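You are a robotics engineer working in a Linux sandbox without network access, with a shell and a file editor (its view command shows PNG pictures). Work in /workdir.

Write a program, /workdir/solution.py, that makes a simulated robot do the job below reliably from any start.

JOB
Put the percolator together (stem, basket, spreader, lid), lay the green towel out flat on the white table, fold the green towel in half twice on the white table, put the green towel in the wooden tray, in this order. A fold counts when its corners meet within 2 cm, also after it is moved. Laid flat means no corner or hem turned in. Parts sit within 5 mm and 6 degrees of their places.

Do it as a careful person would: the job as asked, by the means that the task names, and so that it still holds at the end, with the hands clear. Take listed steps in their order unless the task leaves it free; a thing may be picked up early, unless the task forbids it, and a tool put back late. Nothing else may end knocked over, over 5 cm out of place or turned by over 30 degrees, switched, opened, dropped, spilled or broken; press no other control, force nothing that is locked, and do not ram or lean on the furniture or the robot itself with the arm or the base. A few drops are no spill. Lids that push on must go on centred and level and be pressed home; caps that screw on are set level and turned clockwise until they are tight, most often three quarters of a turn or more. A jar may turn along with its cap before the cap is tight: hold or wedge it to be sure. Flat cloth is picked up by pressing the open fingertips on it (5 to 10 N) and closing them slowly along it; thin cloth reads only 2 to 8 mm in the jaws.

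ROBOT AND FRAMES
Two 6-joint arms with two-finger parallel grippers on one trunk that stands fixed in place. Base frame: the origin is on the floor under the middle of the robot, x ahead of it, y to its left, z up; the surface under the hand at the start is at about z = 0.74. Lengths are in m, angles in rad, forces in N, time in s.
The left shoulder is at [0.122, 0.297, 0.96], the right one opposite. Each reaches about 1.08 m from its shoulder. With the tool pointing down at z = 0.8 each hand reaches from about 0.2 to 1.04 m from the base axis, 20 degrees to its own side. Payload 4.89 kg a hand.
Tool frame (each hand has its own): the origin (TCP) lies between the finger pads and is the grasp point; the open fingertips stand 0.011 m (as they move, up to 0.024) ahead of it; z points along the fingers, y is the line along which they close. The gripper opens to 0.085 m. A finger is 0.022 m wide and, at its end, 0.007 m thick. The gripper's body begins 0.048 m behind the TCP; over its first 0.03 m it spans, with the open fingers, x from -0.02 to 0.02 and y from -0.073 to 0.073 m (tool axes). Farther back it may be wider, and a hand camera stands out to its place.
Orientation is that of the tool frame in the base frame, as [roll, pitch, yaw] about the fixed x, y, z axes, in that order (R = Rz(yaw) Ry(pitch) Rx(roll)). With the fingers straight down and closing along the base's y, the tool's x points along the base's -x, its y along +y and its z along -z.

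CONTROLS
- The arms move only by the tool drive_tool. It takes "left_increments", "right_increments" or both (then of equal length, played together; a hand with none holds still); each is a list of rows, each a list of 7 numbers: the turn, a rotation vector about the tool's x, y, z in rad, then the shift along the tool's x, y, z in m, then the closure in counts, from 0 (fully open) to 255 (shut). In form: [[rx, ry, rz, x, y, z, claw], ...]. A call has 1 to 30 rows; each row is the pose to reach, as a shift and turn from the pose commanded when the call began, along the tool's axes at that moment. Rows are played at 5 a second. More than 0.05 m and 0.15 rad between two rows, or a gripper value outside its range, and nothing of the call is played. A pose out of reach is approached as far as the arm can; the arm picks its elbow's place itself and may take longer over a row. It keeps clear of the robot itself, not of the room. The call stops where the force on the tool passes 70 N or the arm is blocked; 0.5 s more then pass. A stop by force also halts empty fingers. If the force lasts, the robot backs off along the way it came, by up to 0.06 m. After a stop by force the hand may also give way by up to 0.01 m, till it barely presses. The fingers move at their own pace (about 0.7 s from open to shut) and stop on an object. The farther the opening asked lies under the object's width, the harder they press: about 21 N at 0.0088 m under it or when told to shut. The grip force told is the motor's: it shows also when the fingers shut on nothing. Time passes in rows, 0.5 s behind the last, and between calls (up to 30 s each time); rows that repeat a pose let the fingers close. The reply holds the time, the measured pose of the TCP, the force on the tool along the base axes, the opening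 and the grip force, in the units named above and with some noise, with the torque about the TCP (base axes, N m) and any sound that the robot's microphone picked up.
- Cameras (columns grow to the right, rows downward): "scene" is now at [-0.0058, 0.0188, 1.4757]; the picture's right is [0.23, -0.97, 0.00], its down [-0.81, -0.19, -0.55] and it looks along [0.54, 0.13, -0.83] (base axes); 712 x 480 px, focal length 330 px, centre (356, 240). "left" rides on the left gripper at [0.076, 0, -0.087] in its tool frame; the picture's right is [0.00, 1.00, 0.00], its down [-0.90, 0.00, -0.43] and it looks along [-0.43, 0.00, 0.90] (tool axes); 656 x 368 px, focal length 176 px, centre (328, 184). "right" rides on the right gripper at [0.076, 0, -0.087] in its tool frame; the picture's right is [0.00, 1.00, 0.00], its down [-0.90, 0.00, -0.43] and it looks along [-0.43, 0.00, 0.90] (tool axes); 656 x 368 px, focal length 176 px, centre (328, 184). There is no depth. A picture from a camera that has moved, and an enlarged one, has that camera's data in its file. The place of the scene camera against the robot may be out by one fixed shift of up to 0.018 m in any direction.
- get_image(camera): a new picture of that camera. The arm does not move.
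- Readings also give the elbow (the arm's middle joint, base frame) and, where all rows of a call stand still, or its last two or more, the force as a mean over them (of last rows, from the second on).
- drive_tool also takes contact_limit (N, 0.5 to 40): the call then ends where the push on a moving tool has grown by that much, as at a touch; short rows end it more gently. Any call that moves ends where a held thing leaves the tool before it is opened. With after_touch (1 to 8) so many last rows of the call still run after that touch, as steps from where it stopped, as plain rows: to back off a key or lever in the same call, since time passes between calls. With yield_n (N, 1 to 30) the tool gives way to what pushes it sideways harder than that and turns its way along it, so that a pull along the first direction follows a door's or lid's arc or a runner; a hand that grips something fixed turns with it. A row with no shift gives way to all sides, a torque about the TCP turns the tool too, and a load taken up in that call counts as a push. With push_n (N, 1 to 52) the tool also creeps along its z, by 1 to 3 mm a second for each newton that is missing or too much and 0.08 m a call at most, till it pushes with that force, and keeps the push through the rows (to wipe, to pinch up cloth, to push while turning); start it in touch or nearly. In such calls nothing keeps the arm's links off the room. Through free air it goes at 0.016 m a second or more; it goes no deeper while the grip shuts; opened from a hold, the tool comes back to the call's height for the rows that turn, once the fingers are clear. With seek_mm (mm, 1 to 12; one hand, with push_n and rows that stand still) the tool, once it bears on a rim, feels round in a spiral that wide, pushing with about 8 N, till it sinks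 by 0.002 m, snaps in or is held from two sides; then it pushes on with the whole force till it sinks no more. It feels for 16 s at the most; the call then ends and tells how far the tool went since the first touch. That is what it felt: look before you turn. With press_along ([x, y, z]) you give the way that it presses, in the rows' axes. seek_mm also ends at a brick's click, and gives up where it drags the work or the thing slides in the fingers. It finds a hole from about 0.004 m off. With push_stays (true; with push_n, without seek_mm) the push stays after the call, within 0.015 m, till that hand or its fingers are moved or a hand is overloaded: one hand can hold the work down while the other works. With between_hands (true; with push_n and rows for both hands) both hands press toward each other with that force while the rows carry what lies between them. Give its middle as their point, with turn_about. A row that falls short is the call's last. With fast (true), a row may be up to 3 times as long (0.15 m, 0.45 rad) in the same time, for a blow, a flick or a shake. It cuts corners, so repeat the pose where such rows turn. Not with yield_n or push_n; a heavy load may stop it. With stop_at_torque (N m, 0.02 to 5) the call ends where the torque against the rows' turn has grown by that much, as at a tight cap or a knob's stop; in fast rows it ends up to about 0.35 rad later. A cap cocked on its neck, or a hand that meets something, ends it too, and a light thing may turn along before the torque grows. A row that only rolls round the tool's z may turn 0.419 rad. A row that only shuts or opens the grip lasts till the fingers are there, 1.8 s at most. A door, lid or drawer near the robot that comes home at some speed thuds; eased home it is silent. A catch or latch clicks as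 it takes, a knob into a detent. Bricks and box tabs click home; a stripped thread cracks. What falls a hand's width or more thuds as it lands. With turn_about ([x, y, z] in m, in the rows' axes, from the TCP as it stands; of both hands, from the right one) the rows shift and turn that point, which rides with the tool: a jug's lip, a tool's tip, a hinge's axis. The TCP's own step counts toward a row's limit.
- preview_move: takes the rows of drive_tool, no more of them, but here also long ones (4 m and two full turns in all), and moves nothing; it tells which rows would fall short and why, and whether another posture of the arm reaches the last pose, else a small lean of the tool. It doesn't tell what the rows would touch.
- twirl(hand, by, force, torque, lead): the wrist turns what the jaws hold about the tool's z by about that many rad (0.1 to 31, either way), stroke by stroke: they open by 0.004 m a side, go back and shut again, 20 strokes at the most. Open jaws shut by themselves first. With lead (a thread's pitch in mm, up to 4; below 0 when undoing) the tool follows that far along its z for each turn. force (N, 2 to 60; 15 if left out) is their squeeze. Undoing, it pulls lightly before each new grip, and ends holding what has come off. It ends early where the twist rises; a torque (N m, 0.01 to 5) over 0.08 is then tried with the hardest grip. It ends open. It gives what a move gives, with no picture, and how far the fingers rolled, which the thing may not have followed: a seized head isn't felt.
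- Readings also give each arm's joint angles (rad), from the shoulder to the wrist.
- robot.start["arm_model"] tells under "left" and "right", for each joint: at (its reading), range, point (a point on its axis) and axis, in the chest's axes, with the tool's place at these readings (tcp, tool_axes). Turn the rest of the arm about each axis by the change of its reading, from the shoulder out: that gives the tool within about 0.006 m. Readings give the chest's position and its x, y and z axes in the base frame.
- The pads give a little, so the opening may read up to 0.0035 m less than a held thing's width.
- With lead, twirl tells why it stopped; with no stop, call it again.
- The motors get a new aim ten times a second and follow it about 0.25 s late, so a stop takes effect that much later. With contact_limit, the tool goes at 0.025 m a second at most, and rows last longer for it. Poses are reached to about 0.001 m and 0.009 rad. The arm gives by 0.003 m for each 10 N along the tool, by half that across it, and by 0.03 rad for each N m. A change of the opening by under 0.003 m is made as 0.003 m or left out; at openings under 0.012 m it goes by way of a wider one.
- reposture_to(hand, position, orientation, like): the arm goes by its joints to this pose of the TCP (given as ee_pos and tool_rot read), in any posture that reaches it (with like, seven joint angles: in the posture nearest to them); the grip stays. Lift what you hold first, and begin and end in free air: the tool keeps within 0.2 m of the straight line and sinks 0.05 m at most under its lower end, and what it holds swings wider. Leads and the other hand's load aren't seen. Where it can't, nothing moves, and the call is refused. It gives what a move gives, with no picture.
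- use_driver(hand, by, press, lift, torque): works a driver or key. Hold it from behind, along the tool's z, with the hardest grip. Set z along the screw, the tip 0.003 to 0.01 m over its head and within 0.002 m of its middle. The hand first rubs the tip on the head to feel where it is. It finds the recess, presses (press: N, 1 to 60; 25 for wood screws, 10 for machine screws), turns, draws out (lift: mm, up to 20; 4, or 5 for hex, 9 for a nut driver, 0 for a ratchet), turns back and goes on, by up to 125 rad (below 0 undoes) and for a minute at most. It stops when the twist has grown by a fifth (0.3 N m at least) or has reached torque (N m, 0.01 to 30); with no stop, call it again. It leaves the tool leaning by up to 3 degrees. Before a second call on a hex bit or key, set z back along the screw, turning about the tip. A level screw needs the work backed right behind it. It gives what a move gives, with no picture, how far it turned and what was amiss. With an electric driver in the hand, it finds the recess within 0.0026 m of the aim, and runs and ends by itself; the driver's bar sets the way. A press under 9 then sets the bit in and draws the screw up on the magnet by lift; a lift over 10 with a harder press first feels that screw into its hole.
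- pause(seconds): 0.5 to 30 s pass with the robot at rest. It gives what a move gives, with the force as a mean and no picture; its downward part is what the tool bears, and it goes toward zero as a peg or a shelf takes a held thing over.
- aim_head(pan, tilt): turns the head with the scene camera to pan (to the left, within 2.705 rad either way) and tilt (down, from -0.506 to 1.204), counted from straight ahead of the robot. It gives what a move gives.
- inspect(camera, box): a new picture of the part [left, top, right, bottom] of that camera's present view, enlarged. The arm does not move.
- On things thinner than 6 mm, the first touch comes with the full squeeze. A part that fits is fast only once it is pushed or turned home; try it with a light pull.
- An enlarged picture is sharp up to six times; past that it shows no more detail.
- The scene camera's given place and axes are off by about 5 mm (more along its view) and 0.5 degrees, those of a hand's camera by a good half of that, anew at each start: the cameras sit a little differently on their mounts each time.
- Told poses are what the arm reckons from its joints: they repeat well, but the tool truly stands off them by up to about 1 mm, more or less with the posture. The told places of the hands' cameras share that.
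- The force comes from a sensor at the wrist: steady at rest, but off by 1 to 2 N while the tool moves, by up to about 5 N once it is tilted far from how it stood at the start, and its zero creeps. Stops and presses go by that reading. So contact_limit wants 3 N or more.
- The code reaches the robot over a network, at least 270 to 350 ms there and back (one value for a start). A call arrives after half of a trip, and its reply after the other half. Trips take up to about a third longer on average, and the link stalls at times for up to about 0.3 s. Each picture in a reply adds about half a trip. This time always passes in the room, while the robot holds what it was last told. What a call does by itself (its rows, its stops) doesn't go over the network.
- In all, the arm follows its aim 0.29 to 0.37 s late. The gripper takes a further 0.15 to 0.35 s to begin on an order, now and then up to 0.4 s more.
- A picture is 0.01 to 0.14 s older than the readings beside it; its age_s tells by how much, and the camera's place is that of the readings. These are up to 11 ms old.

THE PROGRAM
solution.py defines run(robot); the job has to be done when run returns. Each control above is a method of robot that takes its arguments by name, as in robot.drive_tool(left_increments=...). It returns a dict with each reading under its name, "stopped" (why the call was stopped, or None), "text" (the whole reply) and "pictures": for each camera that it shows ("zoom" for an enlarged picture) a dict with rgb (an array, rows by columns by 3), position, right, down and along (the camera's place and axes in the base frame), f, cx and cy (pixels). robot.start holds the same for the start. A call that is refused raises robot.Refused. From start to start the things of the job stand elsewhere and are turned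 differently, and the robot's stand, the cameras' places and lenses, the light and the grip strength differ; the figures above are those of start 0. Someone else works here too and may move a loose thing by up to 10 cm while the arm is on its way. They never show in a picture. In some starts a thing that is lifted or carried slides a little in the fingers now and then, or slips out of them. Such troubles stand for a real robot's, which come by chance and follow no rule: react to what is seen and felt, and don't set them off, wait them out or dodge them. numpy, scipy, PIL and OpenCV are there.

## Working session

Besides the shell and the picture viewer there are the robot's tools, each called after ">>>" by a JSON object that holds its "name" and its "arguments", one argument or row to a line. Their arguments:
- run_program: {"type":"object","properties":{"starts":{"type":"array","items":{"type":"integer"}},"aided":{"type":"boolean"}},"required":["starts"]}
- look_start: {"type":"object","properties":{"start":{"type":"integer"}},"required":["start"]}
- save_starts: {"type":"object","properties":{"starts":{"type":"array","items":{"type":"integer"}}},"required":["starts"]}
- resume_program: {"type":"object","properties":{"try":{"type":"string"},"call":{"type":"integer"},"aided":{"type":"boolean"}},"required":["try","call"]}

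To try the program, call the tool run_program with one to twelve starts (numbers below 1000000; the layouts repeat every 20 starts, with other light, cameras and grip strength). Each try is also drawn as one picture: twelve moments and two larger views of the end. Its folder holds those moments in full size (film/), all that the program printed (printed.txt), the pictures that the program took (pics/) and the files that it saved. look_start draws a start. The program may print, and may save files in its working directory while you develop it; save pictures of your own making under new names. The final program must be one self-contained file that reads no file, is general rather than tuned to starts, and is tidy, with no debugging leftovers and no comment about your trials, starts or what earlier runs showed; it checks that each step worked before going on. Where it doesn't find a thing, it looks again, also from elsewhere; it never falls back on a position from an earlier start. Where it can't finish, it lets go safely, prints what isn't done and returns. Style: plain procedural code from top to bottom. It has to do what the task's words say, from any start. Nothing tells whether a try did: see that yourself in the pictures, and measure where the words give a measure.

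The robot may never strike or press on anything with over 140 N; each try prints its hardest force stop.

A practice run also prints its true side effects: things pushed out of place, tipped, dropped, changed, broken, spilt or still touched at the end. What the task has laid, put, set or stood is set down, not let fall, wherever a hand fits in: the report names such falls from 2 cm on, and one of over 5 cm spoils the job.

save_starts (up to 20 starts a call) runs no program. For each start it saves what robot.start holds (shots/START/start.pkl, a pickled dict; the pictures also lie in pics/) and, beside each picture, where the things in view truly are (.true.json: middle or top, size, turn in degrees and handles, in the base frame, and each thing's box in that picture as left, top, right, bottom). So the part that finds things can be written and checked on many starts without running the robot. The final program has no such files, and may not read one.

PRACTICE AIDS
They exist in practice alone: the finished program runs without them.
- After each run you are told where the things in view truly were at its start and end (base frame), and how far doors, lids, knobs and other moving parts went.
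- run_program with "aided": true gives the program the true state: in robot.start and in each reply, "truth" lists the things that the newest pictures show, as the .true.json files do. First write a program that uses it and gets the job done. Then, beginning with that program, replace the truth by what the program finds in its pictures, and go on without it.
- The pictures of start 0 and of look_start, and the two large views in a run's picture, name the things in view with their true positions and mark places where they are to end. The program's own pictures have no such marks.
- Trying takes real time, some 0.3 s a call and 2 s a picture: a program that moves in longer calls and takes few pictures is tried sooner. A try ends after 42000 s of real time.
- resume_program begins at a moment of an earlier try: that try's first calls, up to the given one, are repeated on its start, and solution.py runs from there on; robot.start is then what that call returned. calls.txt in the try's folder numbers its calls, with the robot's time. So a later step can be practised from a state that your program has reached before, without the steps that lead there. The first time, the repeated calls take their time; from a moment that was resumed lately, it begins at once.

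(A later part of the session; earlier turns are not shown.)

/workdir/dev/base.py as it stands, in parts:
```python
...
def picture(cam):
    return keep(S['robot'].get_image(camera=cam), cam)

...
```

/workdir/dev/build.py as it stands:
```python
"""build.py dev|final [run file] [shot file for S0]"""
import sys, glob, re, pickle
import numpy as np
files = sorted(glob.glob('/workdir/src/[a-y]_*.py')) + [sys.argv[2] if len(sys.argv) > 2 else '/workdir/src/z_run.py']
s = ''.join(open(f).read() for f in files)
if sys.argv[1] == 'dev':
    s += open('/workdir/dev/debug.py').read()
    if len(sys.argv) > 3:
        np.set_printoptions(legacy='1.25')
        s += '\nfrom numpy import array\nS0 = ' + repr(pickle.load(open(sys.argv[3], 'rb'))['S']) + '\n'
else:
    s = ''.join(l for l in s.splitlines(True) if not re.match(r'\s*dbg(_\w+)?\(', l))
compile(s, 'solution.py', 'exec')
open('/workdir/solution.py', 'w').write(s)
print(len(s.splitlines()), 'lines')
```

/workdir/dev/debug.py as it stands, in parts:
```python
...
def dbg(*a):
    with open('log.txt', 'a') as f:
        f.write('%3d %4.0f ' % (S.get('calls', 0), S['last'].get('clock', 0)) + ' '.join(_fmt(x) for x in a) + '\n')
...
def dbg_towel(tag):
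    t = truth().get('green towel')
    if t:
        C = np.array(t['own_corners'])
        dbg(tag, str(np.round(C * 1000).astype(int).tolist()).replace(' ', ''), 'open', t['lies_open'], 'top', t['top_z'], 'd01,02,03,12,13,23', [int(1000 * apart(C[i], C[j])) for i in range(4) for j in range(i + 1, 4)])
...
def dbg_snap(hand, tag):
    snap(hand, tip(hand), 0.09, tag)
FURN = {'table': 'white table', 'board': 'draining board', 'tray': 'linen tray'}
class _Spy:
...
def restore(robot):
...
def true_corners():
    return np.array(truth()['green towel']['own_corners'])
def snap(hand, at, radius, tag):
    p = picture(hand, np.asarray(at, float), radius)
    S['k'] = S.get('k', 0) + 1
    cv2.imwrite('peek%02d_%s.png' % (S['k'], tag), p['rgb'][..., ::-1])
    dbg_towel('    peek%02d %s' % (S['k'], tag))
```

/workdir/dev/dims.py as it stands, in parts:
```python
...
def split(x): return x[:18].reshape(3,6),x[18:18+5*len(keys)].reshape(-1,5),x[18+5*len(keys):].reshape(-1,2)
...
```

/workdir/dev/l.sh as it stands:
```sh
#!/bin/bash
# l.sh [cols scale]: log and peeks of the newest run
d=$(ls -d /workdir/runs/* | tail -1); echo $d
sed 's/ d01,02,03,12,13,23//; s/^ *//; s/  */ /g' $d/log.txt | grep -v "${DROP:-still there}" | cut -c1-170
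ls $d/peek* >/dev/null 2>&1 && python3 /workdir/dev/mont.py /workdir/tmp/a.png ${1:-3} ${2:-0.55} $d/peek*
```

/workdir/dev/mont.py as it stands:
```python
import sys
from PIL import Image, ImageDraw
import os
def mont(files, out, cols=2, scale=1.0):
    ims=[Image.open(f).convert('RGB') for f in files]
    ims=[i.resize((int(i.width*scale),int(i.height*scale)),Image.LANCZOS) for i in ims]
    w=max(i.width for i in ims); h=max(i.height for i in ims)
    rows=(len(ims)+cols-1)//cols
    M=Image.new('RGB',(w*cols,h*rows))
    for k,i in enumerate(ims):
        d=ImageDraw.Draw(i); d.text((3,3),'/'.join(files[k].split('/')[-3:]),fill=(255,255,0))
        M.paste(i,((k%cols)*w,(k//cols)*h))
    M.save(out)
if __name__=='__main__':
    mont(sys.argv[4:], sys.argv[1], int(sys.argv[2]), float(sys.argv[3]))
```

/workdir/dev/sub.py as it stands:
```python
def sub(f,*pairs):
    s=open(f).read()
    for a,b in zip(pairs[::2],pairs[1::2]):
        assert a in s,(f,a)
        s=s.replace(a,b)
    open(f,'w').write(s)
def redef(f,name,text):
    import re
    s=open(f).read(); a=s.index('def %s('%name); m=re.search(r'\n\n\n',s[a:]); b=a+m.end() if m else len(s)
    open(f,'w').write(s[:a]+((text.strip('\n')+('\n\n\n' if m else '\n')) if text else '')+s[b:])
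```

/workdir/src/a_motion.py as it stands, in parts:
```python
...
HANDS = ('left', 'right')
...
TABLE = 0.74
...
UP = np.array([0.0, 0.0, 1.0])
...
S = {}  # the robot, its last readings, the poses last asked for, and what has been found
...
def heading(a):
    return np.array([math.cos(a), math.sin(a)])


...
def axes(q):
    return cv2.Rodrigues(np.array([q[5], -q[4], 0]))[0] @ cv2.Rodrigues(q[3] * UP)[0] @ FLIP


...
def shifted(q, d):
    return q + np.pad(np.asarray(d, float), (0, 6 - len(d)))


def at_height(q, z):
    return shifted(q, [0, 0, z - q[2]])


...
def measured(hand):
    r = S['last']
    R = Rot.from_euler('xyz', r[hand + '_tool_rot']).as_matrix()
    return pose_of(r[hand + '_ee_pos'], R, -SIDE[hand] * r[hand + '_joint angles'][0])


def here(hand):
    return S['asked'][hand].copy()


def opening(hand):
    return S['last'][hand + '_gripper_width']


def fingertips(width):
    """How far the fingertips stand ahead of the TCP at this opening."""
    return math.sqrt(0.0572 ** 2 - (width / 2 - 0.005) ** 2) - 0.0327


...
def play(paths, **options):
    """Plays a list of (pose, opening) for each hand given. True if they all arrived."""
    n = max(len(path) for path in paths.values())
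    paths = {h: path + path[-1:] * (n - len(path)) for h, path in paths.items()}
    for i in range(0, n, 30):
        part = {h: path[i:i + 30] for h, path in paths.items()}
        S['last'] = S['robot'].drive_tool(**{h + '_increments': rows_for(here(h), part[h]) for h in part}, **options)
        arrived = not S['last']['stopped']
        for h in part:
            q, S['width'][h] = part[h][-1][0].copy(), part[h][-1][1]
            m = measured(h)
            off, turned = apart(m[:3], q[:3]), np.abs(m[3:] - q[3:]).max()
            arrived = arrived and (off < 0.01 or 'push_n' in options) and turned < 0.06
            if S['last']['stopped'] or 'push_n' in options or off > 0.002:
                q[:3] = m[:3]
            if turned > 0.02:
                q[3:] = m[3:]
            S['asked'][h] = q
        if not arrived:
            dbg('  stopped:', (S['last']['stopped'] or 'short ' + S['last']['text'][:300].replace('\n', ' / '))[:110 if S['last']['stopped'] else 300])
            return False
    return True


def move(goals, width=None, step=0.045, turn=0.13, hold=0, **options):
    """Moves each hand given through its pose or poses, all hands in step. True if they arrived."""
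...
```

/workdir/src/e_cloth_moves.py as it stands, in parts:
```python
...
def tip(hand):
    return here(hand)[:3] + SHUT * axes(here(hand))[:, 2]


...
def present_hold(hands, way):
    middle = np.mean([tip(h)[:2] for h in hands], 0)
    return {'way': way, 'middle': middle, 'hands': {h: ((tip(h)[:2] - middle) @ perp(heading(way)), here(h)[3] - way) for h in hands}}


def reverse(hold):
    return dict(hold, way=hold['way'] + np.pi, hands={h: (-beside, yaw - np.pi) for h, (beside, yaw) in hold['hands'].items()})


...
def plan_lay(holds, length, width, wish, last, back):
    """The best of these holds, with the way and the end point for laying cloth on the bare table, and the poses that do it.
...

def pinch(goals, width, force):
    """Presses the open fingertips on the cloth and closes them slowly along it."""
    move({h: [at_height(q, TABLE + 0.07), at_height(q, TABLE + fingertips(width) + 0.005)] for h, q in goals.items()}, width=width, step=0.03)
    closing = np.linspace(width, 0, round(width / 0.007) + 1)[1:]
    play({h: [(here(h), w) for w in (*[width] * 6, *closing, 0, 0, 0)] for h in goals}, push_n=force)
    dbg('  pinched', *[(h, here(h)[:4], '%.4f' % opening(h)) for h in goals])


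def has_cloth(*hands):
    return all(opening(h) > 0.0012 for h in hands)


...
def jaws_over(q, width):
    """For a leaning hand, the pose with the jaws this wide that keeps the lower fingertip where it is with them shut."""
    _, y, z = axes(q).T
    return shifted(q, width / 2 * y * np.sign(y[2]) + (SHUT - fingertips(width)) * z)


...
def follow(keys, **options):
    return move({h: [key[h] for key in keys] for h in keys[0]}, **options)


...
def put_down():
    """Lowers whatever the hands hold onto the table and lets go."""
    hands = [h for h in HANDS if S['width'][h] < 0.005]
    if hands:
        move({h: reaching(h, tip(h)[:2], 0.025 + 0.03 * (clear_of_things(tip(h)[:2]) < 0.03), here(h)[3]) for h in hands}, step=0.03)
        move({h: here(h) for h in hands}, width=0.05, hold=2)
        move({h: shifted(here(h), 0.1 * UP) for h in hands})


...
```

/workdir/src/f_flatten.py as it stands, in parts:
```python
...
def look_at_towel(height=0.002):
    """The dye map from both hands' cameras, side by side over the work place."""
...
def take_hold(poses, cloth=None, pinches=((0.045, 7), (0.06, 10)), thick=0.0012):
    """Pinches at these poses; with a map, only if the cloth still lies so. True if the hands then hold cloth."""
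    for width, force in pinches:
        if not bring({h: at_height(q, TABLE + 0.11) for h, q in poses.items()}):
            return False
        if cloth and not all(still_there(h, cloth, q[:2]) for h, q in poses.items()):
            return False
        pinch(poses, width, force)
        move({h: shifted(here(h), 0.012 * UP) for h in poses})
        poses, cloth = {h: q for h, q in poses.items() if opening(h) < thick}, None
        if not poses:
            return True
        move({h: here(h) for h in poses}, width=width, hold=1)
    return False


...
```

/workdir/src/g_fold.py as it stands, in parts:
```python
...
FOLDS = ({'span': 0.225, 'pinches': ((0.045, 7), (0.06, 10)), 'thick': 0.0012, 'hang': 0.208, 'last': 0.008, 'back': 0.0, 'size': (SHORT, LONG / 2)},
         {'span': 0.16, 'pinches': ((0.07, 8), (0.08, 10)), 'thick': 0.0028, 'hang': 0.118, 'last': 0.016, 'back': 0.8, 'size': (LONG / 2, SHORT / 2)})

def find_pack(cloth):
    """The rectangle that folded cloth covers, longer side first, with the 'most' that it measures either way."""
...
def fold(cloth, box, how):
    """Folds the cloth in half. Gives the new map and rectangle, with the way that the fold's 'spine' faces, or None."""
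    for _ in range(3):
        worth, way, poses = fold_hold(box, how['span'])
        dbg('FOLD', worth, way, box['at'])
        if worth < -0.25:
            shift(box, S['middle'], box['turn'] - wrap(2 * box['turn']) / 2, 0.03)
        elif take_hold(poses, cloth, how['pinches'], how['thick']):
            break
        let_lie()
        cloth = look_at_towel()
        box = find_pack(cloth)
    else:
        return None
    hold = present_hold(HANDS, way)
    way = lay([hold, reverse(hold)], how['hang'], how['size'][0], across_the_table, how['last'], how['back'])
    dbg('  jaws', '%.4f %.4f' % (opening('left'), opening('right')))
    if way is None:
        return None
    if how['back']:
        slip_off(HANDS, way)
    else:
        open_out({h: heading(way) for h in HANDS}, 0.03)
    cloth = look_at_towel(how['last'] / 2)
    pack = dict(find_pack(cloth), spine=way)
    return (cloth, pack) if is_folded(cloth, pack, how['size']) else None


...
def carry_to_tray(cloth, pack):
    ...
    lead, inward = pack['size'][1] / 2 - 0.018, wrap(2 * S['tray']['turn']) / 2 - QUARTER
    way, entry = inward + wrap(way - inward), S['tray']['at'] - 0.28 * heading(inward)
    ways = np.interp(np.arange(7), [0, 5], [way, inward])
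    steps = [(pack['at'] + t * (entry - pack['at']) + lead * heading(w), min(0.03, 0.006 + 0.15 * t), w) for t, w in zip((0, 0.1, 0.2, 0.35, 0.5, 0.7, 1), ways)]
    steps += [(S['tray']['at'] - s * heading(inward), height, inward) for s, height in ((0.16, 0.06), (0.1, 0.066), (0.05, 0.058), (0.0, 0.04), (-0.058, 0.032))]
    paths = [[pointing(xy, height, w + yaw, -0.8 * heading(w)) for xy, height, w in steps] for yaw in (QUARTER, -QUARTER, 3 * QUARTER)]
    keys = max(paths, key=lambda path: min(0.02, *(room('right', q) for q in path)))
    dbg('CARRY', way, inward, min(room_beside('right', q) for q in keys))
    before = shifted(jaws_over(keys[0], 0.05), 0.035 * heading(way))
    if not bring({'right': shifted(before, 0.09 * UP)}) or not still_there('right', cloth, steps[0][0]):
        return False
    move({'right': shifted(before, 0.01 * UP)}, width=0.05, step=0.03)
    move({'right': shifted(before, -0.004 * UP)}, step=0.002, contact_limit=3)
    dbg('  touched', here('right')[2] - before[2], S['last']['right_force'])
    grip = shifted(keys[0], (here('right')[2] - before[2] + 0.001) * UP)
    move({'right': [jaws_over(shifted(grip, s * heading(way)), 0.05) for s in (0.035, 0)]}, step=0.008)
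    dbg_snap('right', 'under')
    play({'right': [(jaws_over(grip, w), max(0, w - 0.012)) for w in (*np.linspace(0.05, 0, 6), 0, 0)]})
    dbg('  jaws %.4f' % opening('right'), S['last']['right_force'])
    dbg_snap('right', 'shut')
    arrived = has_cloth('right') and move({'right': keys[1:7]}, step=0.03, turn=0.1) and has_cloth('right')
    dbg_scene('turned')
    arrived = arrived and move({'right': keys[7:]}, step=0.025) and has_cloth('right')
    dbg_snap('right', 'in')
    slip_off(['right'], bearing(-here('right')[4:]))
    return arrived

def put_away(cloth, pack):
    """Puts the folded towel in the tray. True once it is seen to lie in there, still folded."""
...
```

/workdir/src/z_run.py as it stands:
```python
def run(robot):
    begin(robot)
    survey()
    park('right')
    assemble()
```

View /workdir/tmp/a.png

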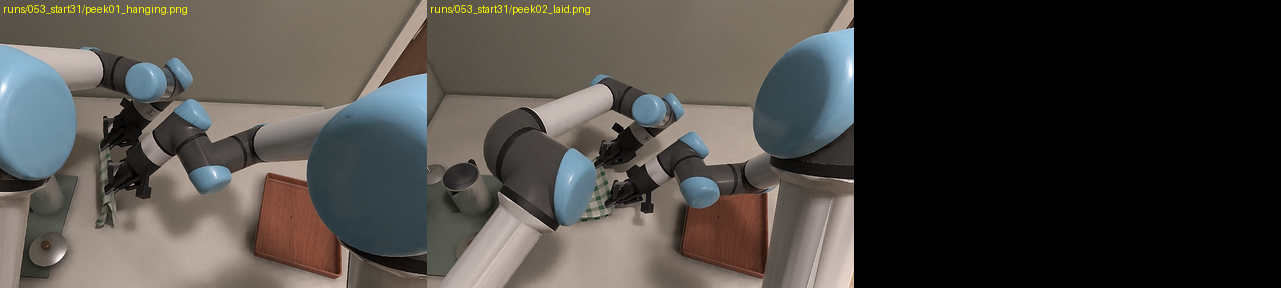

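```bash
cd /workdir && cat > dev/r2.py <<'E'


def st(tag):
    dbg(tag, 'jaws %.4f %.4f' % (opening('left'), opening('right')), S['last']['left_grip_force'], S['last']['right_grip_force'], S['last']['left_force'], '%.4f' % measured('left')[2])


def run(robot):
    restore(robot)
    pinch({h: shifted(here(h), [0.002]) for h in HANDS}, 0.07, 8)
    dbg(S['last']['text'][-420:].replace('\n', ' / '))
    st('p')
    snap('left', tip('left') + [0, 0.015, 0.0], 0.035, 'l')
    for dz in (0.002, 0.002, 0.003, 0.005):
        move({h: shifted(here(h), dz * UP) for h in HANDS}, hold=2)
        st('up')
    snap('left', tip('left') + [0, 0.015, 0.0], 0.035, 'l')
    hold = present_hold(HANDS, 0)
    cost, keys, end, way = plan_lay([hold, reverse(hold)], 0.118, 0.23, across_the_table, 0.016, 0.8)
    for key in keys[:4]:
        follow([key], step=0.035, turn=0.1)
        st('key')
        snap('left', tip('left') + 0.015 * axes(here('left'))[:, 0] - 0.02 * UP, 0.06, 'l')
E
python3 dev/build.py dev dev/r2.py runs/047_start31/shot027.pkl
```

```text
1611 lines
```

>>> {"name": "resume_program", "arguments": {
  "try": "runs/051_start31",
  "call": 165,
  "aided": true
}}

```text
start 31: the program ran to its end; ended at 395 s after 19 calls; force stops 0; side effects: green towel is still touched; picture: runs/054_start31/film.png
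truly, at the start (base frame, m): pump stem middle [0.588, 0.564, 0.811], turned 146.0 degrees; coffee basket middle [0.442, 0.565, 0.769], turned -5.0 degrees; spreader disc middle [0.322, 0.584, 0.755], turned 170.0 degrees; percolator lid middle [0.329, 0.338, 0.767], turned 93.0 degrees; green towel middle [0.491, 0.155, 0.757], its own corners [[0.467, 0.282, 0.741], [0.403, 0.184, 0.741], [0.571, 0.094, 0.741], [0.537, 0.273, 0.741]], 31% lying open; white table top [0.625, 0.045, 0.74], turned -90.0 degrees; linen tray top [0.472, -0.373, 0.745], turned -104.0 degrees; percolator pot middle [0.495, 0.385, 0.814], turned -90.0 degrees; draining board middle [0.425, 0.445, 0.744], turned -90.0 degrees
truly, at the end (base frame, m): coffee basket middle [0.442, 0.565, 0.769], turned -5.0 degrees; spreader disc middle [0.322, 0.584, 0.755], turned 170.0 degrees; percolator lid middle [0.329, 0.338, 0.767], turned 93.0 degrees; green towel middle [0.524, 0.165, 0.829], its own corners [[0.623, 0.202, 0.762], [0.613, 0.212, 0.758], [0.594, 0.228, 0.741], [0.618, 0.212, 0.772]], 8% lying open; white table top [0.625, 0.045, 0.74], turned -90.0 degrees; linen tray top [0.472, -0.373, 0.745], turned -104.0 degrees; percolator pot middle [0.495, 0.385, 0.814], turned -90.0 degrees; draining board middle [0.425, 0.445, 0.744], turned -90.0 degrees
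```

```bash
cd /workdir && dev/l.sh 3 0.6; sed -n 2p runs/054*/log.txt | cut -c170-
```

```text
/workdir/runs/054_start31
5 375 stopped: stopped in row 8 (right hand): the held thing left the tool; the commanded pose is now the measured one
5 375 pinched (left [ 0.5532 0.1202 0.763 -1.5656] 0.0536) (right [ 0.5536 -0.039 0.7614 1.5656] 0.0628)
5 375 , -1.127] / right_elbow: [0.287, -0.306, 1.301] / left joints allow a turn about the tool's z of: [1.745, -4.189] / right joints allow a turn about the tool's z of:
5 375 p jaws 0.0536 0.0628 2.100 0.100 (-0.300 -0.400 4.600) 0.7630
6 375 peek01 l [[691,150,744],[688,150,741],[407,150,741],[416,152,741]] open 0.490 top 0.761 (4 284 275 281 272 9)
7 378 up jaws 0.0036 0.0036 14.500 9.700 (1.800 -1.400 7.000) 0.7670
8 380 up jaws 0.0032 0.0036 26.200 9.200 (1.500 -1.800 4.900) 0.7671
9 381 up jaws 0.0032 0.0036 26.100 9.800 (0.600 -0.900 -0.400) 0.7672
10 383 up jaws 0.0032 0.0036 25.300 9.400 (0.700 -0.500 -1.200) 0.7725
11 383 peek02 l [[669,143,744],[672,140,741],[415,135,741],[437,144,741]] open 0.410 top 0.778 (5 254 232 257 235 23)
12 386 key jaws 0.0032 0.0036 25.800 9.700 (0.300 -0.300 -0.500) 0.9022
13 386 peek03 l [[587,166,763],[572,166,758],[542,163,741],[577,169,767]] open 0.070 top 0.908 (15 50 11 34 10 44)
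14 389 key jaws 0.0032 0.0036 26.000 9.300 (0.600 -0.900 -0.300) 0.9013
15 389 peek04 l [[603,184,762],[590,187,758],[561,192,741],[594,189,769]] open 0.070 top 0.907 (13 47 12 33 11 43)
16 391 key jaws 0.0032 0.0036 26.100 9.500 (0.300 -0.400 0.000) 0.8995
17 391 peek05 l [[616,196,762],[604,203,758],[579,214,741],[607,204,770]] open 0.080 top 0.905 (14 46 14 32 12 41)
18 394 key jaws 0.0032 0.0036 25.900 9.300 (1.000 -0.300 0.300) 0.8975
19 394 peek06 l [[623,202,762],[613,212,758],[594,228,741],[615,216,772]] open 0.090 top 0.903 (14 44 18 30 14 39)
19 394 real time 139
```

View /workdir/tmp/a.png

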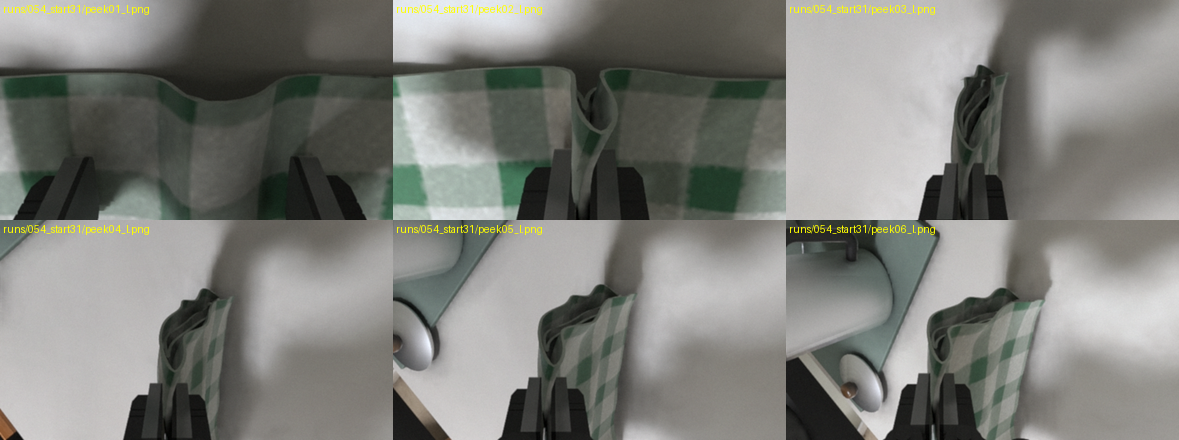

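```bash
cd /workdir && cat > dev/r2.py <<'E'


def corners():
    picture('left', tip('left'), 0.05)
    return true_corners()


def pushing(widths, force, wiggle=0):
    while len(widths):
        if play({h: [(shifted(here(h), [0, wiggle * (k % 2)]), w) for k, w in enumerate(widths)] for h in HANDS}, push_n=force) or 'left the tool' not in S['last']['stopped']:
            break
        widths = widths[int(S['last']['stopped'].split()[3]):]


def run(robot):
    restore(robot)
    Q = {h: here(h) for h in HANDS}
    for force, step, wiggle, width, dx in ((18, 0.007, 0, 0.07, 0), (8, 0.0035, 0.0006, 0.07, 0.004), (18, 0.0035, 0.0006, 0.07, -0.004), (4, 0.007, 0, 0.07, 0), (18, 0.007, 0, 0.05, 0.003), (8, 0.007, 0, 0.07, 0)):
        move({h: at_height(shifted(q, [dx]), TABLE + 0.05) for h, q in Q.items()}, width=width, step=0.03)
        C0 = corners()
        move({h: at_height(here(h), TABLE + fingertips(width) + 0.006) for h in HANDS}, step=0.02)
        pushing([width] * 5, min(force, 8))
        t = S['last']['left_wrist_torque'], S['last']['left_force']
        ws = list(np.linspace(width, 0, round(width / step) + 1))
        pushing([width] * 2 + ws + [0], force, wiggle)
        C1 = corners()
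        dbg('F', force, step, width, 'gather', np.round(1000 * (C1 - C0)[:, 0]), 'from', np.round(1000 * C0[:, 0]), 'jaws %.4f %.4f' % (opening('left'), opening('right')), S['last']['left_grip_force'], S['last']['right_grip_force'], t[0][1], t[1][2], S['last']['left_force'][2])
        pushing(list(np.linspace(0.014, width + 0.005, 6)), 8)
        move({h: shifted(here(h), 0.03 * UP) for h in HANDS})
E
python3 dev/build.py dev dev/r2.py runs/047_start31/shot027.pkl
```

```text
1618 lines
```

>>> {"name": "resume_program", "arguments": {
  "try": "runs/051_start31",
  "call": 165,
  "aided": true
}}

```text
start 31: the program ran to its end; ended at 508 s after 52 calls; force stops 0; side effects: none; picture: runs/055_start31/film.png
truly, at the start (base frame, m): pump stem middle [0.588, 0.564, 0.811], turned 146.0 degrees; coffee basket middle [0.442, 0.565, 0.769], turned -5.0 degrees; spreader disc middle [0.322, 0.584, 0.755], turned 170.0 degrees; percolator lid middle [0.329, 0.338, 0.767], turned 93.0 degrees; green towel middle [0.491, 0.155, 0.757], its own corners [[0.467, 0.282, 0.741], [0.403, 0.184, 0.741], [0.571, 0.094, 0.741], [0.537, 0.273, 0.741]], 31% lying open; white table top [0.625, 0.045, 0.74], turned -90.0 degrees; linen tray top [0.472, -0.373, 0.745], turned -104.0 degrees; percolator pot middle [0.495, 0.385, 0.814], turned -90.0 degrees; draining board middle [0.425, 0.445, 0.744], turned -90.0 degrees
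truly, at the end (base frame, m): pump stem middle [0.588, 0.564, 0.811], turned 146.0 degrees; percolator lid middle [0.329, 0.338, 0.767], turned 93.0 degrees; green towel middle [0.55, 0.044, 0.743], its own corners [[0.678, 0.158, 0.745], [0.689, 0.154, 0.741], [0.398, 0.147, 0.741], [0.42, 0.15, 0.741]], 49% lying open; white table top [0.625, 0.045, 0.74], turned -90.0 degrees; linen tray top [0.472, -0.373, 0.745], turned -104.0 degrees; percolator pot middle [0.495, 0.385, 0.814], turned -90.0 degrees; wooden tray middle [0.472, -0.373, 0.754], turned -104.0 degrees; draining board middle [0.425, 0.445, 0.744], turned -90.0 degrees
```

```bash
cd /workdir && dev/l.sh 3 0.6
```

```text
/workdir/runs/055_start31
9 387 F 18 0.007 0.070 gather [-30. -25. 33. 34.] from [698. 695. 398. 406.] jaws 0.0071 0.0061 9.700 4.000 0.260 8.100 19.500
17 412 F 8 0.004 0.070 gather [-39. -26. 44. 45.] from [694. 695. 401. 409.] jaws 0.0044 0.0044 25.200 9.200 0.200 7.100 8.400
24 427 stopped: stopped in row 10 (right hand): the held thing left the tool; the commanded pose is now the measured one
26 439 F 18 0.004 0.070 gather [-25. -26. 26. 31.] from [679. 692. 405. 415.] jaws 0.0040 0.0080 26.100 18.000 0.200 7.500 16.000
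34 461 F 4 0.007 0.070 gather [-25. -24. 35. 35.] from [679. 691. 398. 414.] jaws 0.0048 0.0076 25.200 4.200 0.150 5.000 3.600
42 479 F 18 0.007 0.050 gather [-21. -21. 22. 25.] from [683. 695. 402. 418.] jaws 0.0036 0.0027 25.500 25.800 0.160 7.000 16.400
50 502 F 8 0.007 0.070 gather [-24. -25. 33. 36.] from [678. 690. 398. 417.] jaws 0.0040 0.0084 25.500 17.900 0.210 8.100 7.300
52 508 real time 787
```

```bash
cd /workdir && python3 - <<'E'
exec(open('dev/sub.py').read())
redef('src/e_cloth_moves.py','pinch','''
def pinch(goals, width, force):
    """Presses the open fingertips on the cloth and closes them slowly along it."""
    move({h: [at_height(q, TABLE + 0.07), at_height(q, TABLE + fingertips(width) + 0.005)] for h, q in goals.items()}, width=width, step=0.03)
    move({h: here(h) for h in goals}, hold=4, push_n=min(force, 8))
    for _ in range(4):
        if play({h: [(here(h), w) for w in (*np.arange(width, 0.0135, -0.0065), 0, 0)] for h in goals}, push_n=force):
            break
        width = min(opening(h) for h in goals)
    dbg_pinched(goals)
''')
sub('src/a_motion.py',"""(S['last']['stopped'] or 'short ' + S['last']['text'][:300].replace('\\n', ' / '))[:110 if S['last']['stopped'] else 300])""","""(S['last']['stopped'] or 'short ' + ' '.join(l for l in S['last']['text'].split('\\n') if not l.startswith(('left_', 'right_', 'clock', 'chest', 'head', 'left joints', 'right joints'))))[:150], off, turned)""")
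sub('dev/debug.py',"FURN = {","""def dbg_pinched(hands):
    dbg('  pinched', *[(h, here(h)[:4], '%.4f' % opening(h), '%.0f' % S['last'][h + '_grip_force']) for h in hands])
    if S.get('more'):
        picture('left', tip('left'), 0.05); dbg_towel('   ')
FURN = {""")
sub('src/f_flatten.py',"        poses, cloth = {h: q","        dbg_pinched(poses)\n        poses, cloth = {h: q")
sub('src/g_fold.py',"((0.07, 8), (0.08, 10))","((0.07, 13), (0.08, 13))")
E
cat > dev/r2.py <<'E'


def run(robot):
    restore(robot)
    S['more'] = True
    cloth = look_at_towel()
    state = fold(cloth, find_pack(cloth), FOLDS[1])
    dbg('RESULT', state and put_away(*state))
E
python3 dev/build.py dev dev/r2.py runs/047_start31/shot027.pkl
```

```text
1605 lines
```

>>> {"name": "resume_program", "arguments": {
  "try": "runs/051_start31",
  "call": 165,
  "aided": true
}}

```text
start 31: the program ran to its end; ended at 476 s after 47 calls; force stops 0; side effects: none; picture: runs/056_start31/film.png
truly, at the start (base frame, m): pump stem middle [0.588, 0.564, 0.811], turned 146.0 degrees; coffee basket middle [0.442, 0.565, 0.769], turned -5.0 degrees; spreader disc middle [0.322, 0.584, 0.755], turned 170.0 degrees; percolator lid middle [0.329, 0.338, 0.767], turned 93.0 degrees; green towel middle [0.491, 0.155, 0.757], its own corners [[0.467, 0.282, 0.741], [0.403, 0.184, 0.741], [0.571, 0.094, 0.741], [0.537, 0.273, 0.741]], 31% lying open; white table top [0.625, 0.045, 0.74], turned -90.0 degrees; linen tray top [0.472, -0.373, 0.745], turned -104.0 degrees; percolator pot middle [0.495, 0.385, 0.814], turned -90.0 degrees; draining board middle [0.425, 0.445, 0.744], turned -90.0 degrees
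truly, at the end (base frame, m): pump stem middle [0.588, 0.564, 0.811], turned 146.0 degrees; coffee basket middle [0.442, 0.565, 0.769], turned -5.0 degrees; spreader disc middle [0.322, 0.584, 0.755], turned 170.0 degrees; percolator lid middle [0.329, 0.338, 0.767], turned 93.0 degrees; green towel middle [0.477, -0.373, 0.752], its own corners [[0.602, -0.337, 0.746], [0.6, -0.339, 0.75], [0.603, -0.338, 0.752], [0.595, -0.357, 0.752]], 25% lying open; white table top [0.625, 0.045, 0.74], turned -90.0 degrees; linen tray top [0.472, -0.373, 0.745], turned -104.0 degrees; percolator pot middle [0.495, 0.385, 0.814], turned -90.0 degrees; draining board middle [0.425, 0.445, 0.744], turned -90.0 degrees; wooden tray middle [0.472, -0.373, 0.754], turned -104.0 degrees
```

```bash
cd /workdir && dev/l.sh 3 0.6
```

```text
/workdir/runs/056_start31
7 377 pack #2 [296. 294. 224. 226.] fill 0.980
7 377 truth [[698,150,744],[695,149,741],[398,148,741],[406,150,741]] open 0.510 top 0.753 (4 300 292 297 289 8)
7 377 FOLD -0.083 -0.004 [0.55 0.041]
13 394 stopped: stopped in row 6 (right hand): the held thing left the tool; the commanded pose is now the measured one 0.006 0.004
14 403 pinched (left [ 0.5534 0.1196 0.7665 -1.5752] 0.0076 8) (right [ 0.5522 -0.0373 0.7659 1.5664] 0.0061 4)
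15 403 [[671,149,744],[671,147,741],[433,151,741],[443,152,741]] open 0.400 top 0.773 (3 238 228 238 228 10)
16 405 pinched (left [ 0.552 0.12 0.7741 -1.5752] 0.0036 26) (right [ 0.5508 -0.0384 0.7726 1.5664] 0.0032 26)
17 405 [[669,149,744],[670,148,741],[433,150,741],[460,151,741]] open 0.400 top 0.779 (3 236 209 237 210 27)
17 405 lay 0.721 end [0.575 0. ] way -1.309 margin 0.020
19 413 peek01 hanging [[633,210,760],[626,221,758],[629,223,761],[625,234,785]] open 0.090 top 0.900 (13 13 35 4 29 26)
21 418 peek02 laid [[656,133,741],[651,138,744],[655,141,745],[657,124,747]] open 0.250 top 0.779 (7 8 10 5 15 17)
21 418 jaws 0.0036 0.0032
27 432 pack #8 [228. 227. 149. 147.] fill 0.958
27 432 truth [[656,134,741],[651,138,743],[655,142,745],[657,125,746]] open 0.260 top 0.765 (6 8 10 5 14 17)
30 442 tray 0.942 [ 0.003 -0.003] 0.000
30 442 CARRY -1.316 -1.833 0.115
34 451 stopped: stopped in row 7 (right hand): the force on the tool changed by as much as was asked; the commanded pose now lies on the row's line, as far along as t 0.0
34 451 touched -0.002 (-1.400 1.700 1.500)
36 453 peek03 under [[656,134,741],[651,138,743],[655,142,745],[657,125,746]] open 0.250 top 0.764 (6 8 10 5 14 17)
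37 457 jaws 0.0032 (-2.200 3.200 7.100)
38 457 peek04 shut [[656,135,741],[651,140,745],[655,142,747],[655,124,748]] open 0.250 top 0.772 (8 9 13 4 16 18)
40 461 peek05 turned [[669,-71,741],[667,-65,745],[671,-65,747],[662,-80,748]] open 0.250 top 0.776 (7 8 13 4 16 17)
42 466 peek06 in [[602,-337,746],[600,-339,750],[603,-338,752],[594,-358,752]] open 0.240 top 0.782 (4 6 23 3 20 21)
47 475 tray 0.716 [0. 0.003] 0.000
47 475 pack #14 [229. 230. 146. 133.] fill 0.949
47 475 truth [[602,-337,746],[600,-339,750],[603,-338,752],[595,-357,752]] open 0.250 top 0.776 (4 6 22 3 18 20)
47 475 RESULT True
47 475 real time 459
```

View /workdir/tmp/a.png

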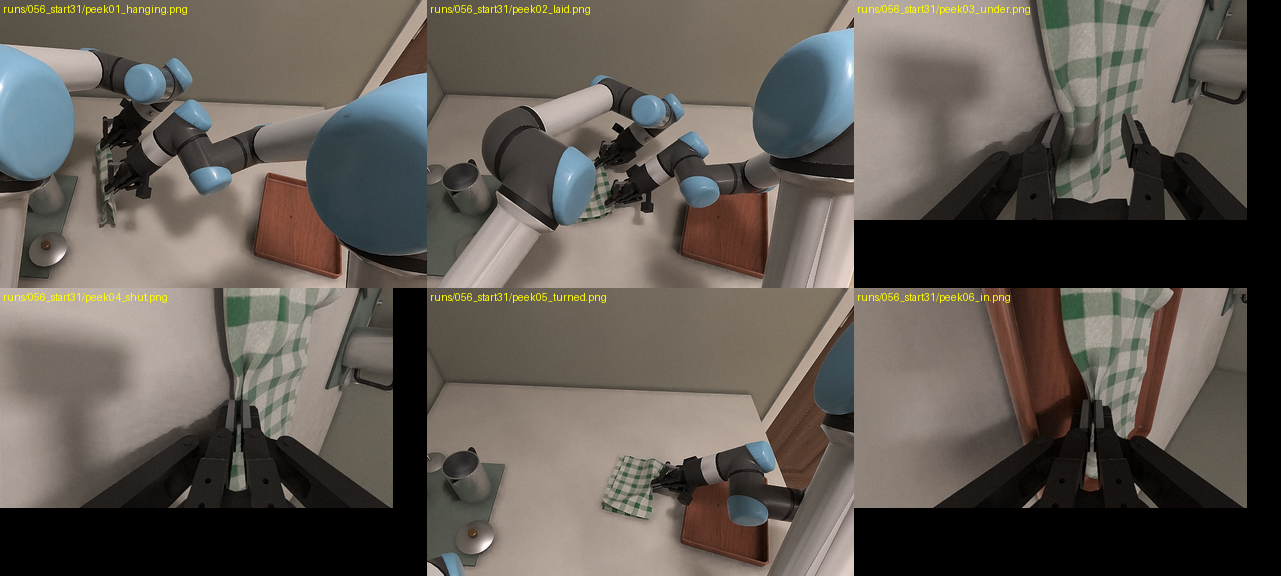

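```bash
cd /workdir && python3 - <<'E'
exec(open('dev/sub.py').read())
sub('src/e_cloth_moves.py','def pinch(goals, width, force):','def pinch(goals, width, force, end=0.0):',"-0.0065), 0, 0)]","-0.0065), end, end)]","S['width'][h] < 0.005","S['width'][h] < 0.012")
sub('src/f_flatten.py',"for width, force in pinches:","for width, *press in pinches:","pinch(poses, width, force)","pinch(poses, width, *press)")
sub('src/g_fold.py',"((0.07, 13), (0.08, 13))","((0.07, 9, 0.006), (0.08, 13, 0.006))",
"""    before = shifted(jaws_over(keys[0], 0.05), 0.035 * heading(way))
""","""    closing = [(shifted(jaws_over(keys[0], w), 0.7 * w * heading(way)), w) for w in (0.05, 0.04, 0.03, 0.022, 0.015, 0, 0)]
    before = closing[0][0]
""",
"""    grip = shifted(keys[0], (here('right')[2] - before[2] + 0.001) * UP)
    move({'right': [jaws_over(shifted(grip, s * heading(way)), 0.05) for s in (0.035, 0)]}, step=0.008)
    dbg_snap('right', 'under')
    play({'right': [(jaws_over(grip, w), max(0, w - 0.012)) for w in (*np.linspace(0.05, 0, 6), 0, 0)]})
""","""    play({'right': [(shifted(q, (here('right')[2] - before[2] + 0.001) * UP), w) for q, w in closing]})
""",
"dbg('  jaws', '%.4f %.4f' % (opening('left'), opening('right')))","dbg_pinched(HANDS)")
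E
python3 dev/build.py dev dev/r2.py runs/047_start31/shot027.pkl
```

```text
1603 lines
```

>>> {"name": "resume_program", "arguments": {
  "try": "runs/051_start31",
  "call": 165,
  "aided": true
}}

```text
start 31: the program ran to its end; ended at 431 s after 28 calls; force stops 0; side effects: none; picture: runs/057_start31/film.png
truly, at the start (base frame, m): pump stem middle [0.588, 0.564, 0.811], turned 146.0 degrees; coffee basket middle [0.442, 0.565, 0.769], turned -5.0 degrees; spreader disc middle [0.322, 0.584, 0.755], turned 170.0 degrees; percolator lid middle [0.329, 0.338, 0.767], turned 93.0 degrees; green towel middle [0.491, 0.155, 0.757], its own corners [[0.467, 0.282, 0.741], [0.403, 0.184, 0.741], [0.571, 0.094, 0.741], [0.537, 0.273, 0.741]], 31% lying open; white table top [0.625, 0.045, 0.74], turned -90.0 degrees; linen tray top [0.472, -0.373, 0.745], turned -104.0 degrees; percolator pot middle [0.495, 0.385, 0.814], turned -90.0 degrees; draining board middle [0.425, 0.445, 0.744], turned -90.0 degrees
truly, at the end (base frame, m): pump stem middle [0.588, 0.564, 0.811], turned 146.0 degrees; coffee basket middle [0.442, 0.565, 0.769], turned -5.0 degrees; spreader disc middle [0.322, 0.584, 0.755], turned 170.0 degrees; percolator lid middle [0.329, 0.338, 0.767], turned 93.0 degrees; green towel middle [0.562, 0.049, 0.744], its own corners [[0.657, 0.133, 0.741], [0.652, 0.137, 0.743], [0.625, 0.17, 0.741], [0.648, 0.14, 0.742]], 29% lying open; white table top [0.625, 0.045, 0.74], turned -90.0 degrees; linen tray top [0.472, -0.373, 0.745], turned -104.0 degrees; percolator pot middle [0.495, 0.385, 0.814], turned -90.0 degrees; wooden tray middle [0.472, -0.373, 0.754], turned -104.0 degrees; draining board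 middle [0.425, 0.445, 0.744], turned -90.0 degrees
```

```bash
cd /workdir && dev/l.sh 3 0.6
```

```text
/workdir/runs/057_start31
7 377 pack #2 [296. 294. 224. 226.] fill 0.980
7 377 truth [[698,150,744],[695,149,741],[398,148,741],[406,150,741]] open 0.510 top 0.753 (4 300 292 297 289 8)
7 377 FOLD -0.083 -0.004 [0.55 0.041]
13 398 pinched (left [ 0.5512 0.1204 0.7669 -1.5752] 0.0063 6) (right [ 0.5508 -0.0383 0.7659 1.5664] 0.0048 4)
14 398 [[669,147,744],[671,145,741],[417,140,741],[439,148,741]] open 0.410 top 0.771 (4 252 230 254 232 23)
15 400 pinched (left [ 0.5502 0.1206 0.7739 -1.5752] 0.0048 3) (right [ 0.5495 -0.0389 0.7741 1.5664] 0.0040 3)
16 400 [[667,150,744],[668,148,741],[411,137,741],[433,145,741]] open 0.410 top 0.779 (3 256 234 257 235 23)
16 400 lay 0.706 end [0.575 0. ] way -1.309 margin 0.020
18 407 peek01 hanging [[635,213,760],[627,223,757],[604,247,741],[621,222,772]] open 0.090 top 0.899 (13 49 20 36 16 43)
20 412 peek02 laid [[657,132,741],[652,136,743],[626,170,741],[648,140,742]] open 0.280 top 0.777 (6 49 12 42 5 37)
20 412 pinched (left [ 0.6565 0.0038 0.7729 -2.8798] 0.0048 1) (right [ 0.5025 -0.0375 0.7729 0.2618] 0.0040 2)
21 412 [[657,132,741],[652,136,743],[626,170,741],[648,140,742]] open 0.280 top 0.777 (6 49 12 42 5 37)
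28 429 pack #9 [230. 230. 176. 152.] fill 0.939
28 429 truth [[657,133,741],[652,137,743],[625,170,741],[648,140,742]] open 0.290 top 0.764 (6 48 11 42 5 37)
28 429 RESULT None
28 429 real time 244
```

```bash
cd /workdir && cat > dev/r3.py <<'E'


def run(robot):
    restore(robot)
    move({h: at_height(here(h), TABLE + fingertips(0.07) + 0.005) for h in HANDS}, width=0.07, step=0.02)
    move({h: here(h) for h in HANDS}, hold=4, push_n=8)
    for w in (*np.arange(0.0635, 0.0135, -0.0065), 0.012, 0.006, 0):
        play({h: [(here(h), w)] for h in HANDS}, push_n=8)
        dbg('jaws %.4f %.4f' % (opening('left'), opening('right')), S['last']['left_grip_force'], S['last']['left_force'], S['last']['left_wrist_torque'][1], '%.4f' % (measured('left')[2] - fingertips(opening('left'))))
        snap('left', np.append(tip('left')[:2] + [0, 0.02], 0.75), 0.03, 'l')
E
python3 dev/build.py dev dev/r3.py runs/047_start31/shot027.pkl
```

```text
1605 lines
```

>>> {"name": "resume_program", "arguments": {
  "try": "runs/051_start31",
  "call": 165,
  "aided": true
}}

```text
start 31: the program ran to its end; ended at 410 s after 27 calls; force stops 0; side effects: green towel is still touched; picture: runs/058_start31/film.png
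truly, at the start (base frame, m): pump stem middle [0.588, 0.564, 0.811], turned 146.0 degrees; coffee basket middle [0.442, 0.565, 0.769], turned -5.0 degrees; spreader disc middle [0.322, 0.584, 0.755], turned 170.0 degrees; percolator lid middle [0.329, 0.338, 0.767], turned 93.0 degrees; green towel middle [0.491, 0.155, 0.757], its own corners [[0.467, 0.282, 0.741], [0.403, 0.184, 0.741], [0.571, 0.094, 0.741], [0.537, 0.273, 0.741]], 31% lying open; white table top [0.625, 0.045, 0.74], turned -90.0 degrees; linen tray top [0.472, -0.373, 0.745], turned -104.0 degrees; percolator pot middle [0.495, 0.385, 0.814], turned -90.0 degrees; draining board middle [0.425, 0.445, 0.744], turned -90.0 degrees
truly, at the end (base frame, m): percolator lid middle [0.329, 0.338, 0.767], turned 93.0 degrees; green towel middle [0.552, 0.043, 0.745], its own corners [[0.667, 0.152, 0.744], [0.668, 0.15, 0.741], [0.438, 0.155, 0.741], [0.448, 0.156, 0.741]], 40% lying open; white table top [0.625, 0.045, 0.74], turned -90.0 degrees; linen tray top [0.472, -0.373, 0.745], turned -104.0 degrees; percolator pot middle [0.495, 0.385, 0.814], turned -90.0 degrees; wooden tray middle [0.472, -0.373, 0.754], turned -104.0 degrees; draining board middle [0.425, 0.445, 0.744], turned -90.0 degrees
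```

```bash
cd /workdir && dev/l.sh 4 0.45 | sed 's/ open.*//'
```

```text
/workdir/runs/058_start31
6 378 jaws 0.0632 0.0619 3.900 (1.000 0.700 12.300) 0.290 0.7428
7 378 peek01 l [[691,153,744],[688,152,741],[407,151,741],[416,153,741]]
8 381 jaws 0.0561 0.0580 2.400 (0.400 -1.400 9.300) 0.140 0.7427
9 381 peek02 l [[687,154,744],[684,153,741],[412,153,741],[421,155,741]]
10 383 jaws 0.0491 0.0491 2.300 (-0.400 -1.400 9.100) 0.190 0.7427
11 383 peek03 l [[683,153,744],[680,153,741],[415,152,741],[424,154,741]]
12 386 jaws 0.0437 0.0433 1.000 (1.300 0.500 8.100) 0.220 0.7425
13 386 peek04 l [[680,154,744],[677,153,741],[418,152,741],[427,154,741]]
14 388 jaws 0.0359 0.0359 2.900 (-0.500 -0.500 11.400) 0.220 0.7426
15 388 peek05 l [[676,153,744],[673,152,741],[422,152,741],[430,154,741]]
16 392 jaws 0.0296 0.0300 2.000 (-0.600 -1.100 8.900) 0.220 0.7427
17 392 peek06 l [[674,153,744],[670,152,741],[425,152,741],[434,154,741]]
18 394 jaws 0.0235 0.0225 0.500 (-0.700 1.000 8.800) 0.160 0.7426
19 394 peek07 l [[671,153,744],[668,152,741],[428,152,741],[437,154,741]]
20 397 jaws 0.0168 0.0176 2.900 (0.600 -0.800 8.400) 0.090 0.7425
21 397 peek08 l [[667,154,744],[664,153,741],[432,152,741],[441,154,741]]
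22 400 jaws 0.0115 0.0120 1.900 (0.400 -1.300 6.800) 0.140 0.7426
23 400 peek09 l [[669,153,744],[668,151,741],[436,154,741],[445,155,741]]
24 402 jaws 0.0084 0.0092 8.100 (0.600 -1.700 8.500) 0.070 0.7427
25 402 peek10 l [[667,154,744],[668,152,741],[438,155,741],[448,156,741]]
26 409 jaws 0.0084 0.0032 8.600 (0.800 -1.600 8.100) 0.100 0.7427
27 409 peek11 l [[667,152,744],[668,150,741],[438,155,741],[448,156,741]]
27 409 real time 294
```

View /workdir/tmp/a.png

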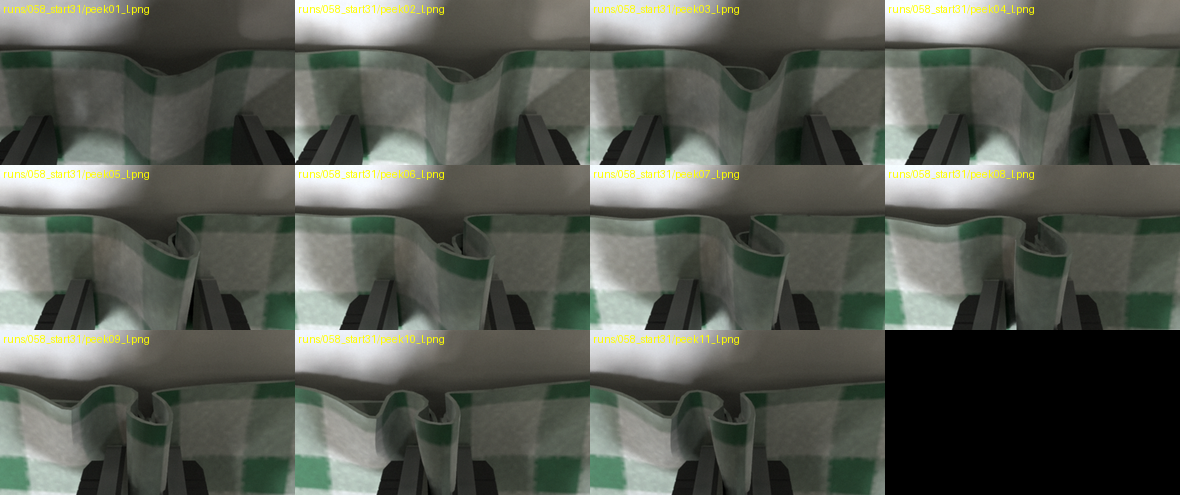

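```bash
cd /workdir && cat > dev/r3.py <<'E'


def run(robot):
    restore(robot)
    Q = {h: here(h) for h in HANDS}
    for dx, w, f, end in ((0, 0.052, 9, 0.009), (0.06, 0.052, 9, 0.006), (-0.055, 0.058, 9, 0.011)):
        pinch({h: shifted(q, [dx]) for h, q in Q.items()}, w, f, end)
        snap('left', np.append(tip('left')[:2] + [0, 0.02], 0.75), 0.03, 'l')
        low = {h: here(h) for h in HANDS}
        for dz in (0.05,):
            move({h: shifted(here(h), dz * UP) for h in HANDS}, step=0.01)
            dbg_pinched(HANDS)
            snap('left', tip('left') + [0, 0.02, 0], 0.04, 'l')
        move({h: shifted(q, 0.002 * UP) for h, q in low.items()}, step=0.02)
        play({h: [(here(h), w) for w in (0.02, 0.04, 0.06, 0.085)] for h in HANDS}, push_n=6)
E
python3 dev/build.py dev dev/r3.py runs/047_start31/shot027.pkl
```

```text
1610 lines
```

>>> {"name": "resume_program", "arguments": {
  "try": "runs/051_start31",
  "call": 165,
  "aided": true
}}

```text
start 31: the program ran to its end; ended at 423 s after 27 calls; force stops 0; side effects: green towel is still touched; picture: runs/059_start31/film.png
truly, at the start (base frame, m): pump stem middle [0.588, 0.564, 0.811], turned 146.0 degrees; coffee basket middle [0.442, 0.565, 0.769], turned -5.0 degrees; spreader disc middle [0.322, 0.584, 0.755], turned 170.0 degrees; percolator lid middle [0.329, 0.338, 0.767], turned 93.0 degrees; green towel middle [0.491, 0.155, 0.757], its own corners [[0.467, 0.282, 0.741], [0.403, 0.184, 0.741], [0.571, 0.094, 0.741], [0.537, 0.273, 0.741]], 31% lying open; white table top [0.625, 0.045, 0.74], turned -90.0 degrees; linen tray top [0.472, -0.373, 0.745], turned -104.0 degrees; percolator pot middle [0.495, 0.385, 0.814], turned -90.0 degrees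; draining board middle [0.425, 0.445, 0.744], turned -90.0 degrees
truly, at the end (base frame, m): pump stem middle [0.588, 0.564, 0.811], turned 146.0 degrees; coffee basket middle [0.442, 0.565, 0.769], turned -5.0 degrees; percolator lid middle [0.329, 0.338, 0.767], turned 93.0 degrees; green towel middle [0.518, 0.03, 0.747], its own corners [[0.617, 0.138, 0.758], [0.663, 0.116, 0.741], [0.395, 0.14, 0.742], [0.438, 0.135, 0.743]], 40% lying open; white table top [0.625, 0.045, 0.74], turned -90.0 degrees; linen tray top [0.472, -0.373, 0.745], turned -104.0 degrees; percolator pot middle [0.495, 0.385, 0.814], turned -90.0 degrees; draining board middle [0.425, 0.445, 0.744], turned -90.0 degrees; wooden tray middle [0.472, -0.373, 0.754], turned -104.0 degrees
```

```bash
cd /workdir && dev/l.sh 3 0.5 | sed 's/ open.*//'
```

```text
/workdir/runs/059_start31
6 378 pinched (left [ 0.5518 0.1205 0.7668 -1.5656] 0.0101 4) (right [ 0.5521 -0.0388 0.7658 1.5656] 0.0097 4)
7 378 peek01 l [[673,154,744],[672,152,741],[420,150,741],[432,152,741]]
8 380 stopped: stopped in row 5 (left hand): the held thing left the tool; the commanded pose is now the measured one 0.004 0.008
8 380 pinched (left [ 0.5504 0.1212 0.8127 -1.5656] 0.0084 0) (right [ 0.5506 -0.0399 0.8119 1.5656] 0.0080 0)
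9 380 peek02 l [[660,156,745],[665,154,741],[415,147,741],[442,151,741]]
14 397 pinched (left [ 0.6113 0.121 0.7671 -1.5656] 0.0092 14) (right [ 0.6107 -0.0391 0.7661 1.5656] 0.0061 7)
15 397 peek03 l [[621,175,755],[633,172,741],[394,129,741],[422,137,741]]
16 400 pinched (left [ 0.6103 0.1217 0.8127 -1.5656] 0.0088 13) (right [ 0.6094 -0.0401 0.8107 1.5656] 0.0053 4)
17 400 peek04 l [[630,170,795],[658,162,741],[397,115,741],[424,125,741]]
22 416 pinched (left [ 0.4961 0.1209 0.7693 -1.5656] 0.0107 0) (right [ 0.496 -0.0389 0.767 1.5656] 0.0097 1)
23 416 peek05 l [[593,143,757],[644,121,741],[380,109,742],[425,118,743]]
24 418 stopped: stopped in row 5 (left hand): the held thing left the tool; the commanded pose is now the measured one 0.011 0.012
24 418 pinched (left [ 0.4964 0.1214 0.8078 -1.5656] 0.0107 0) (right [ 0.4954 -0.0396 0.8059 1.5656] 0.0092 0)
25 418 peek06 l [[597,139,756],[645,115,741],[374,104,741],[418,112,743]]
27 423 real time 352
```

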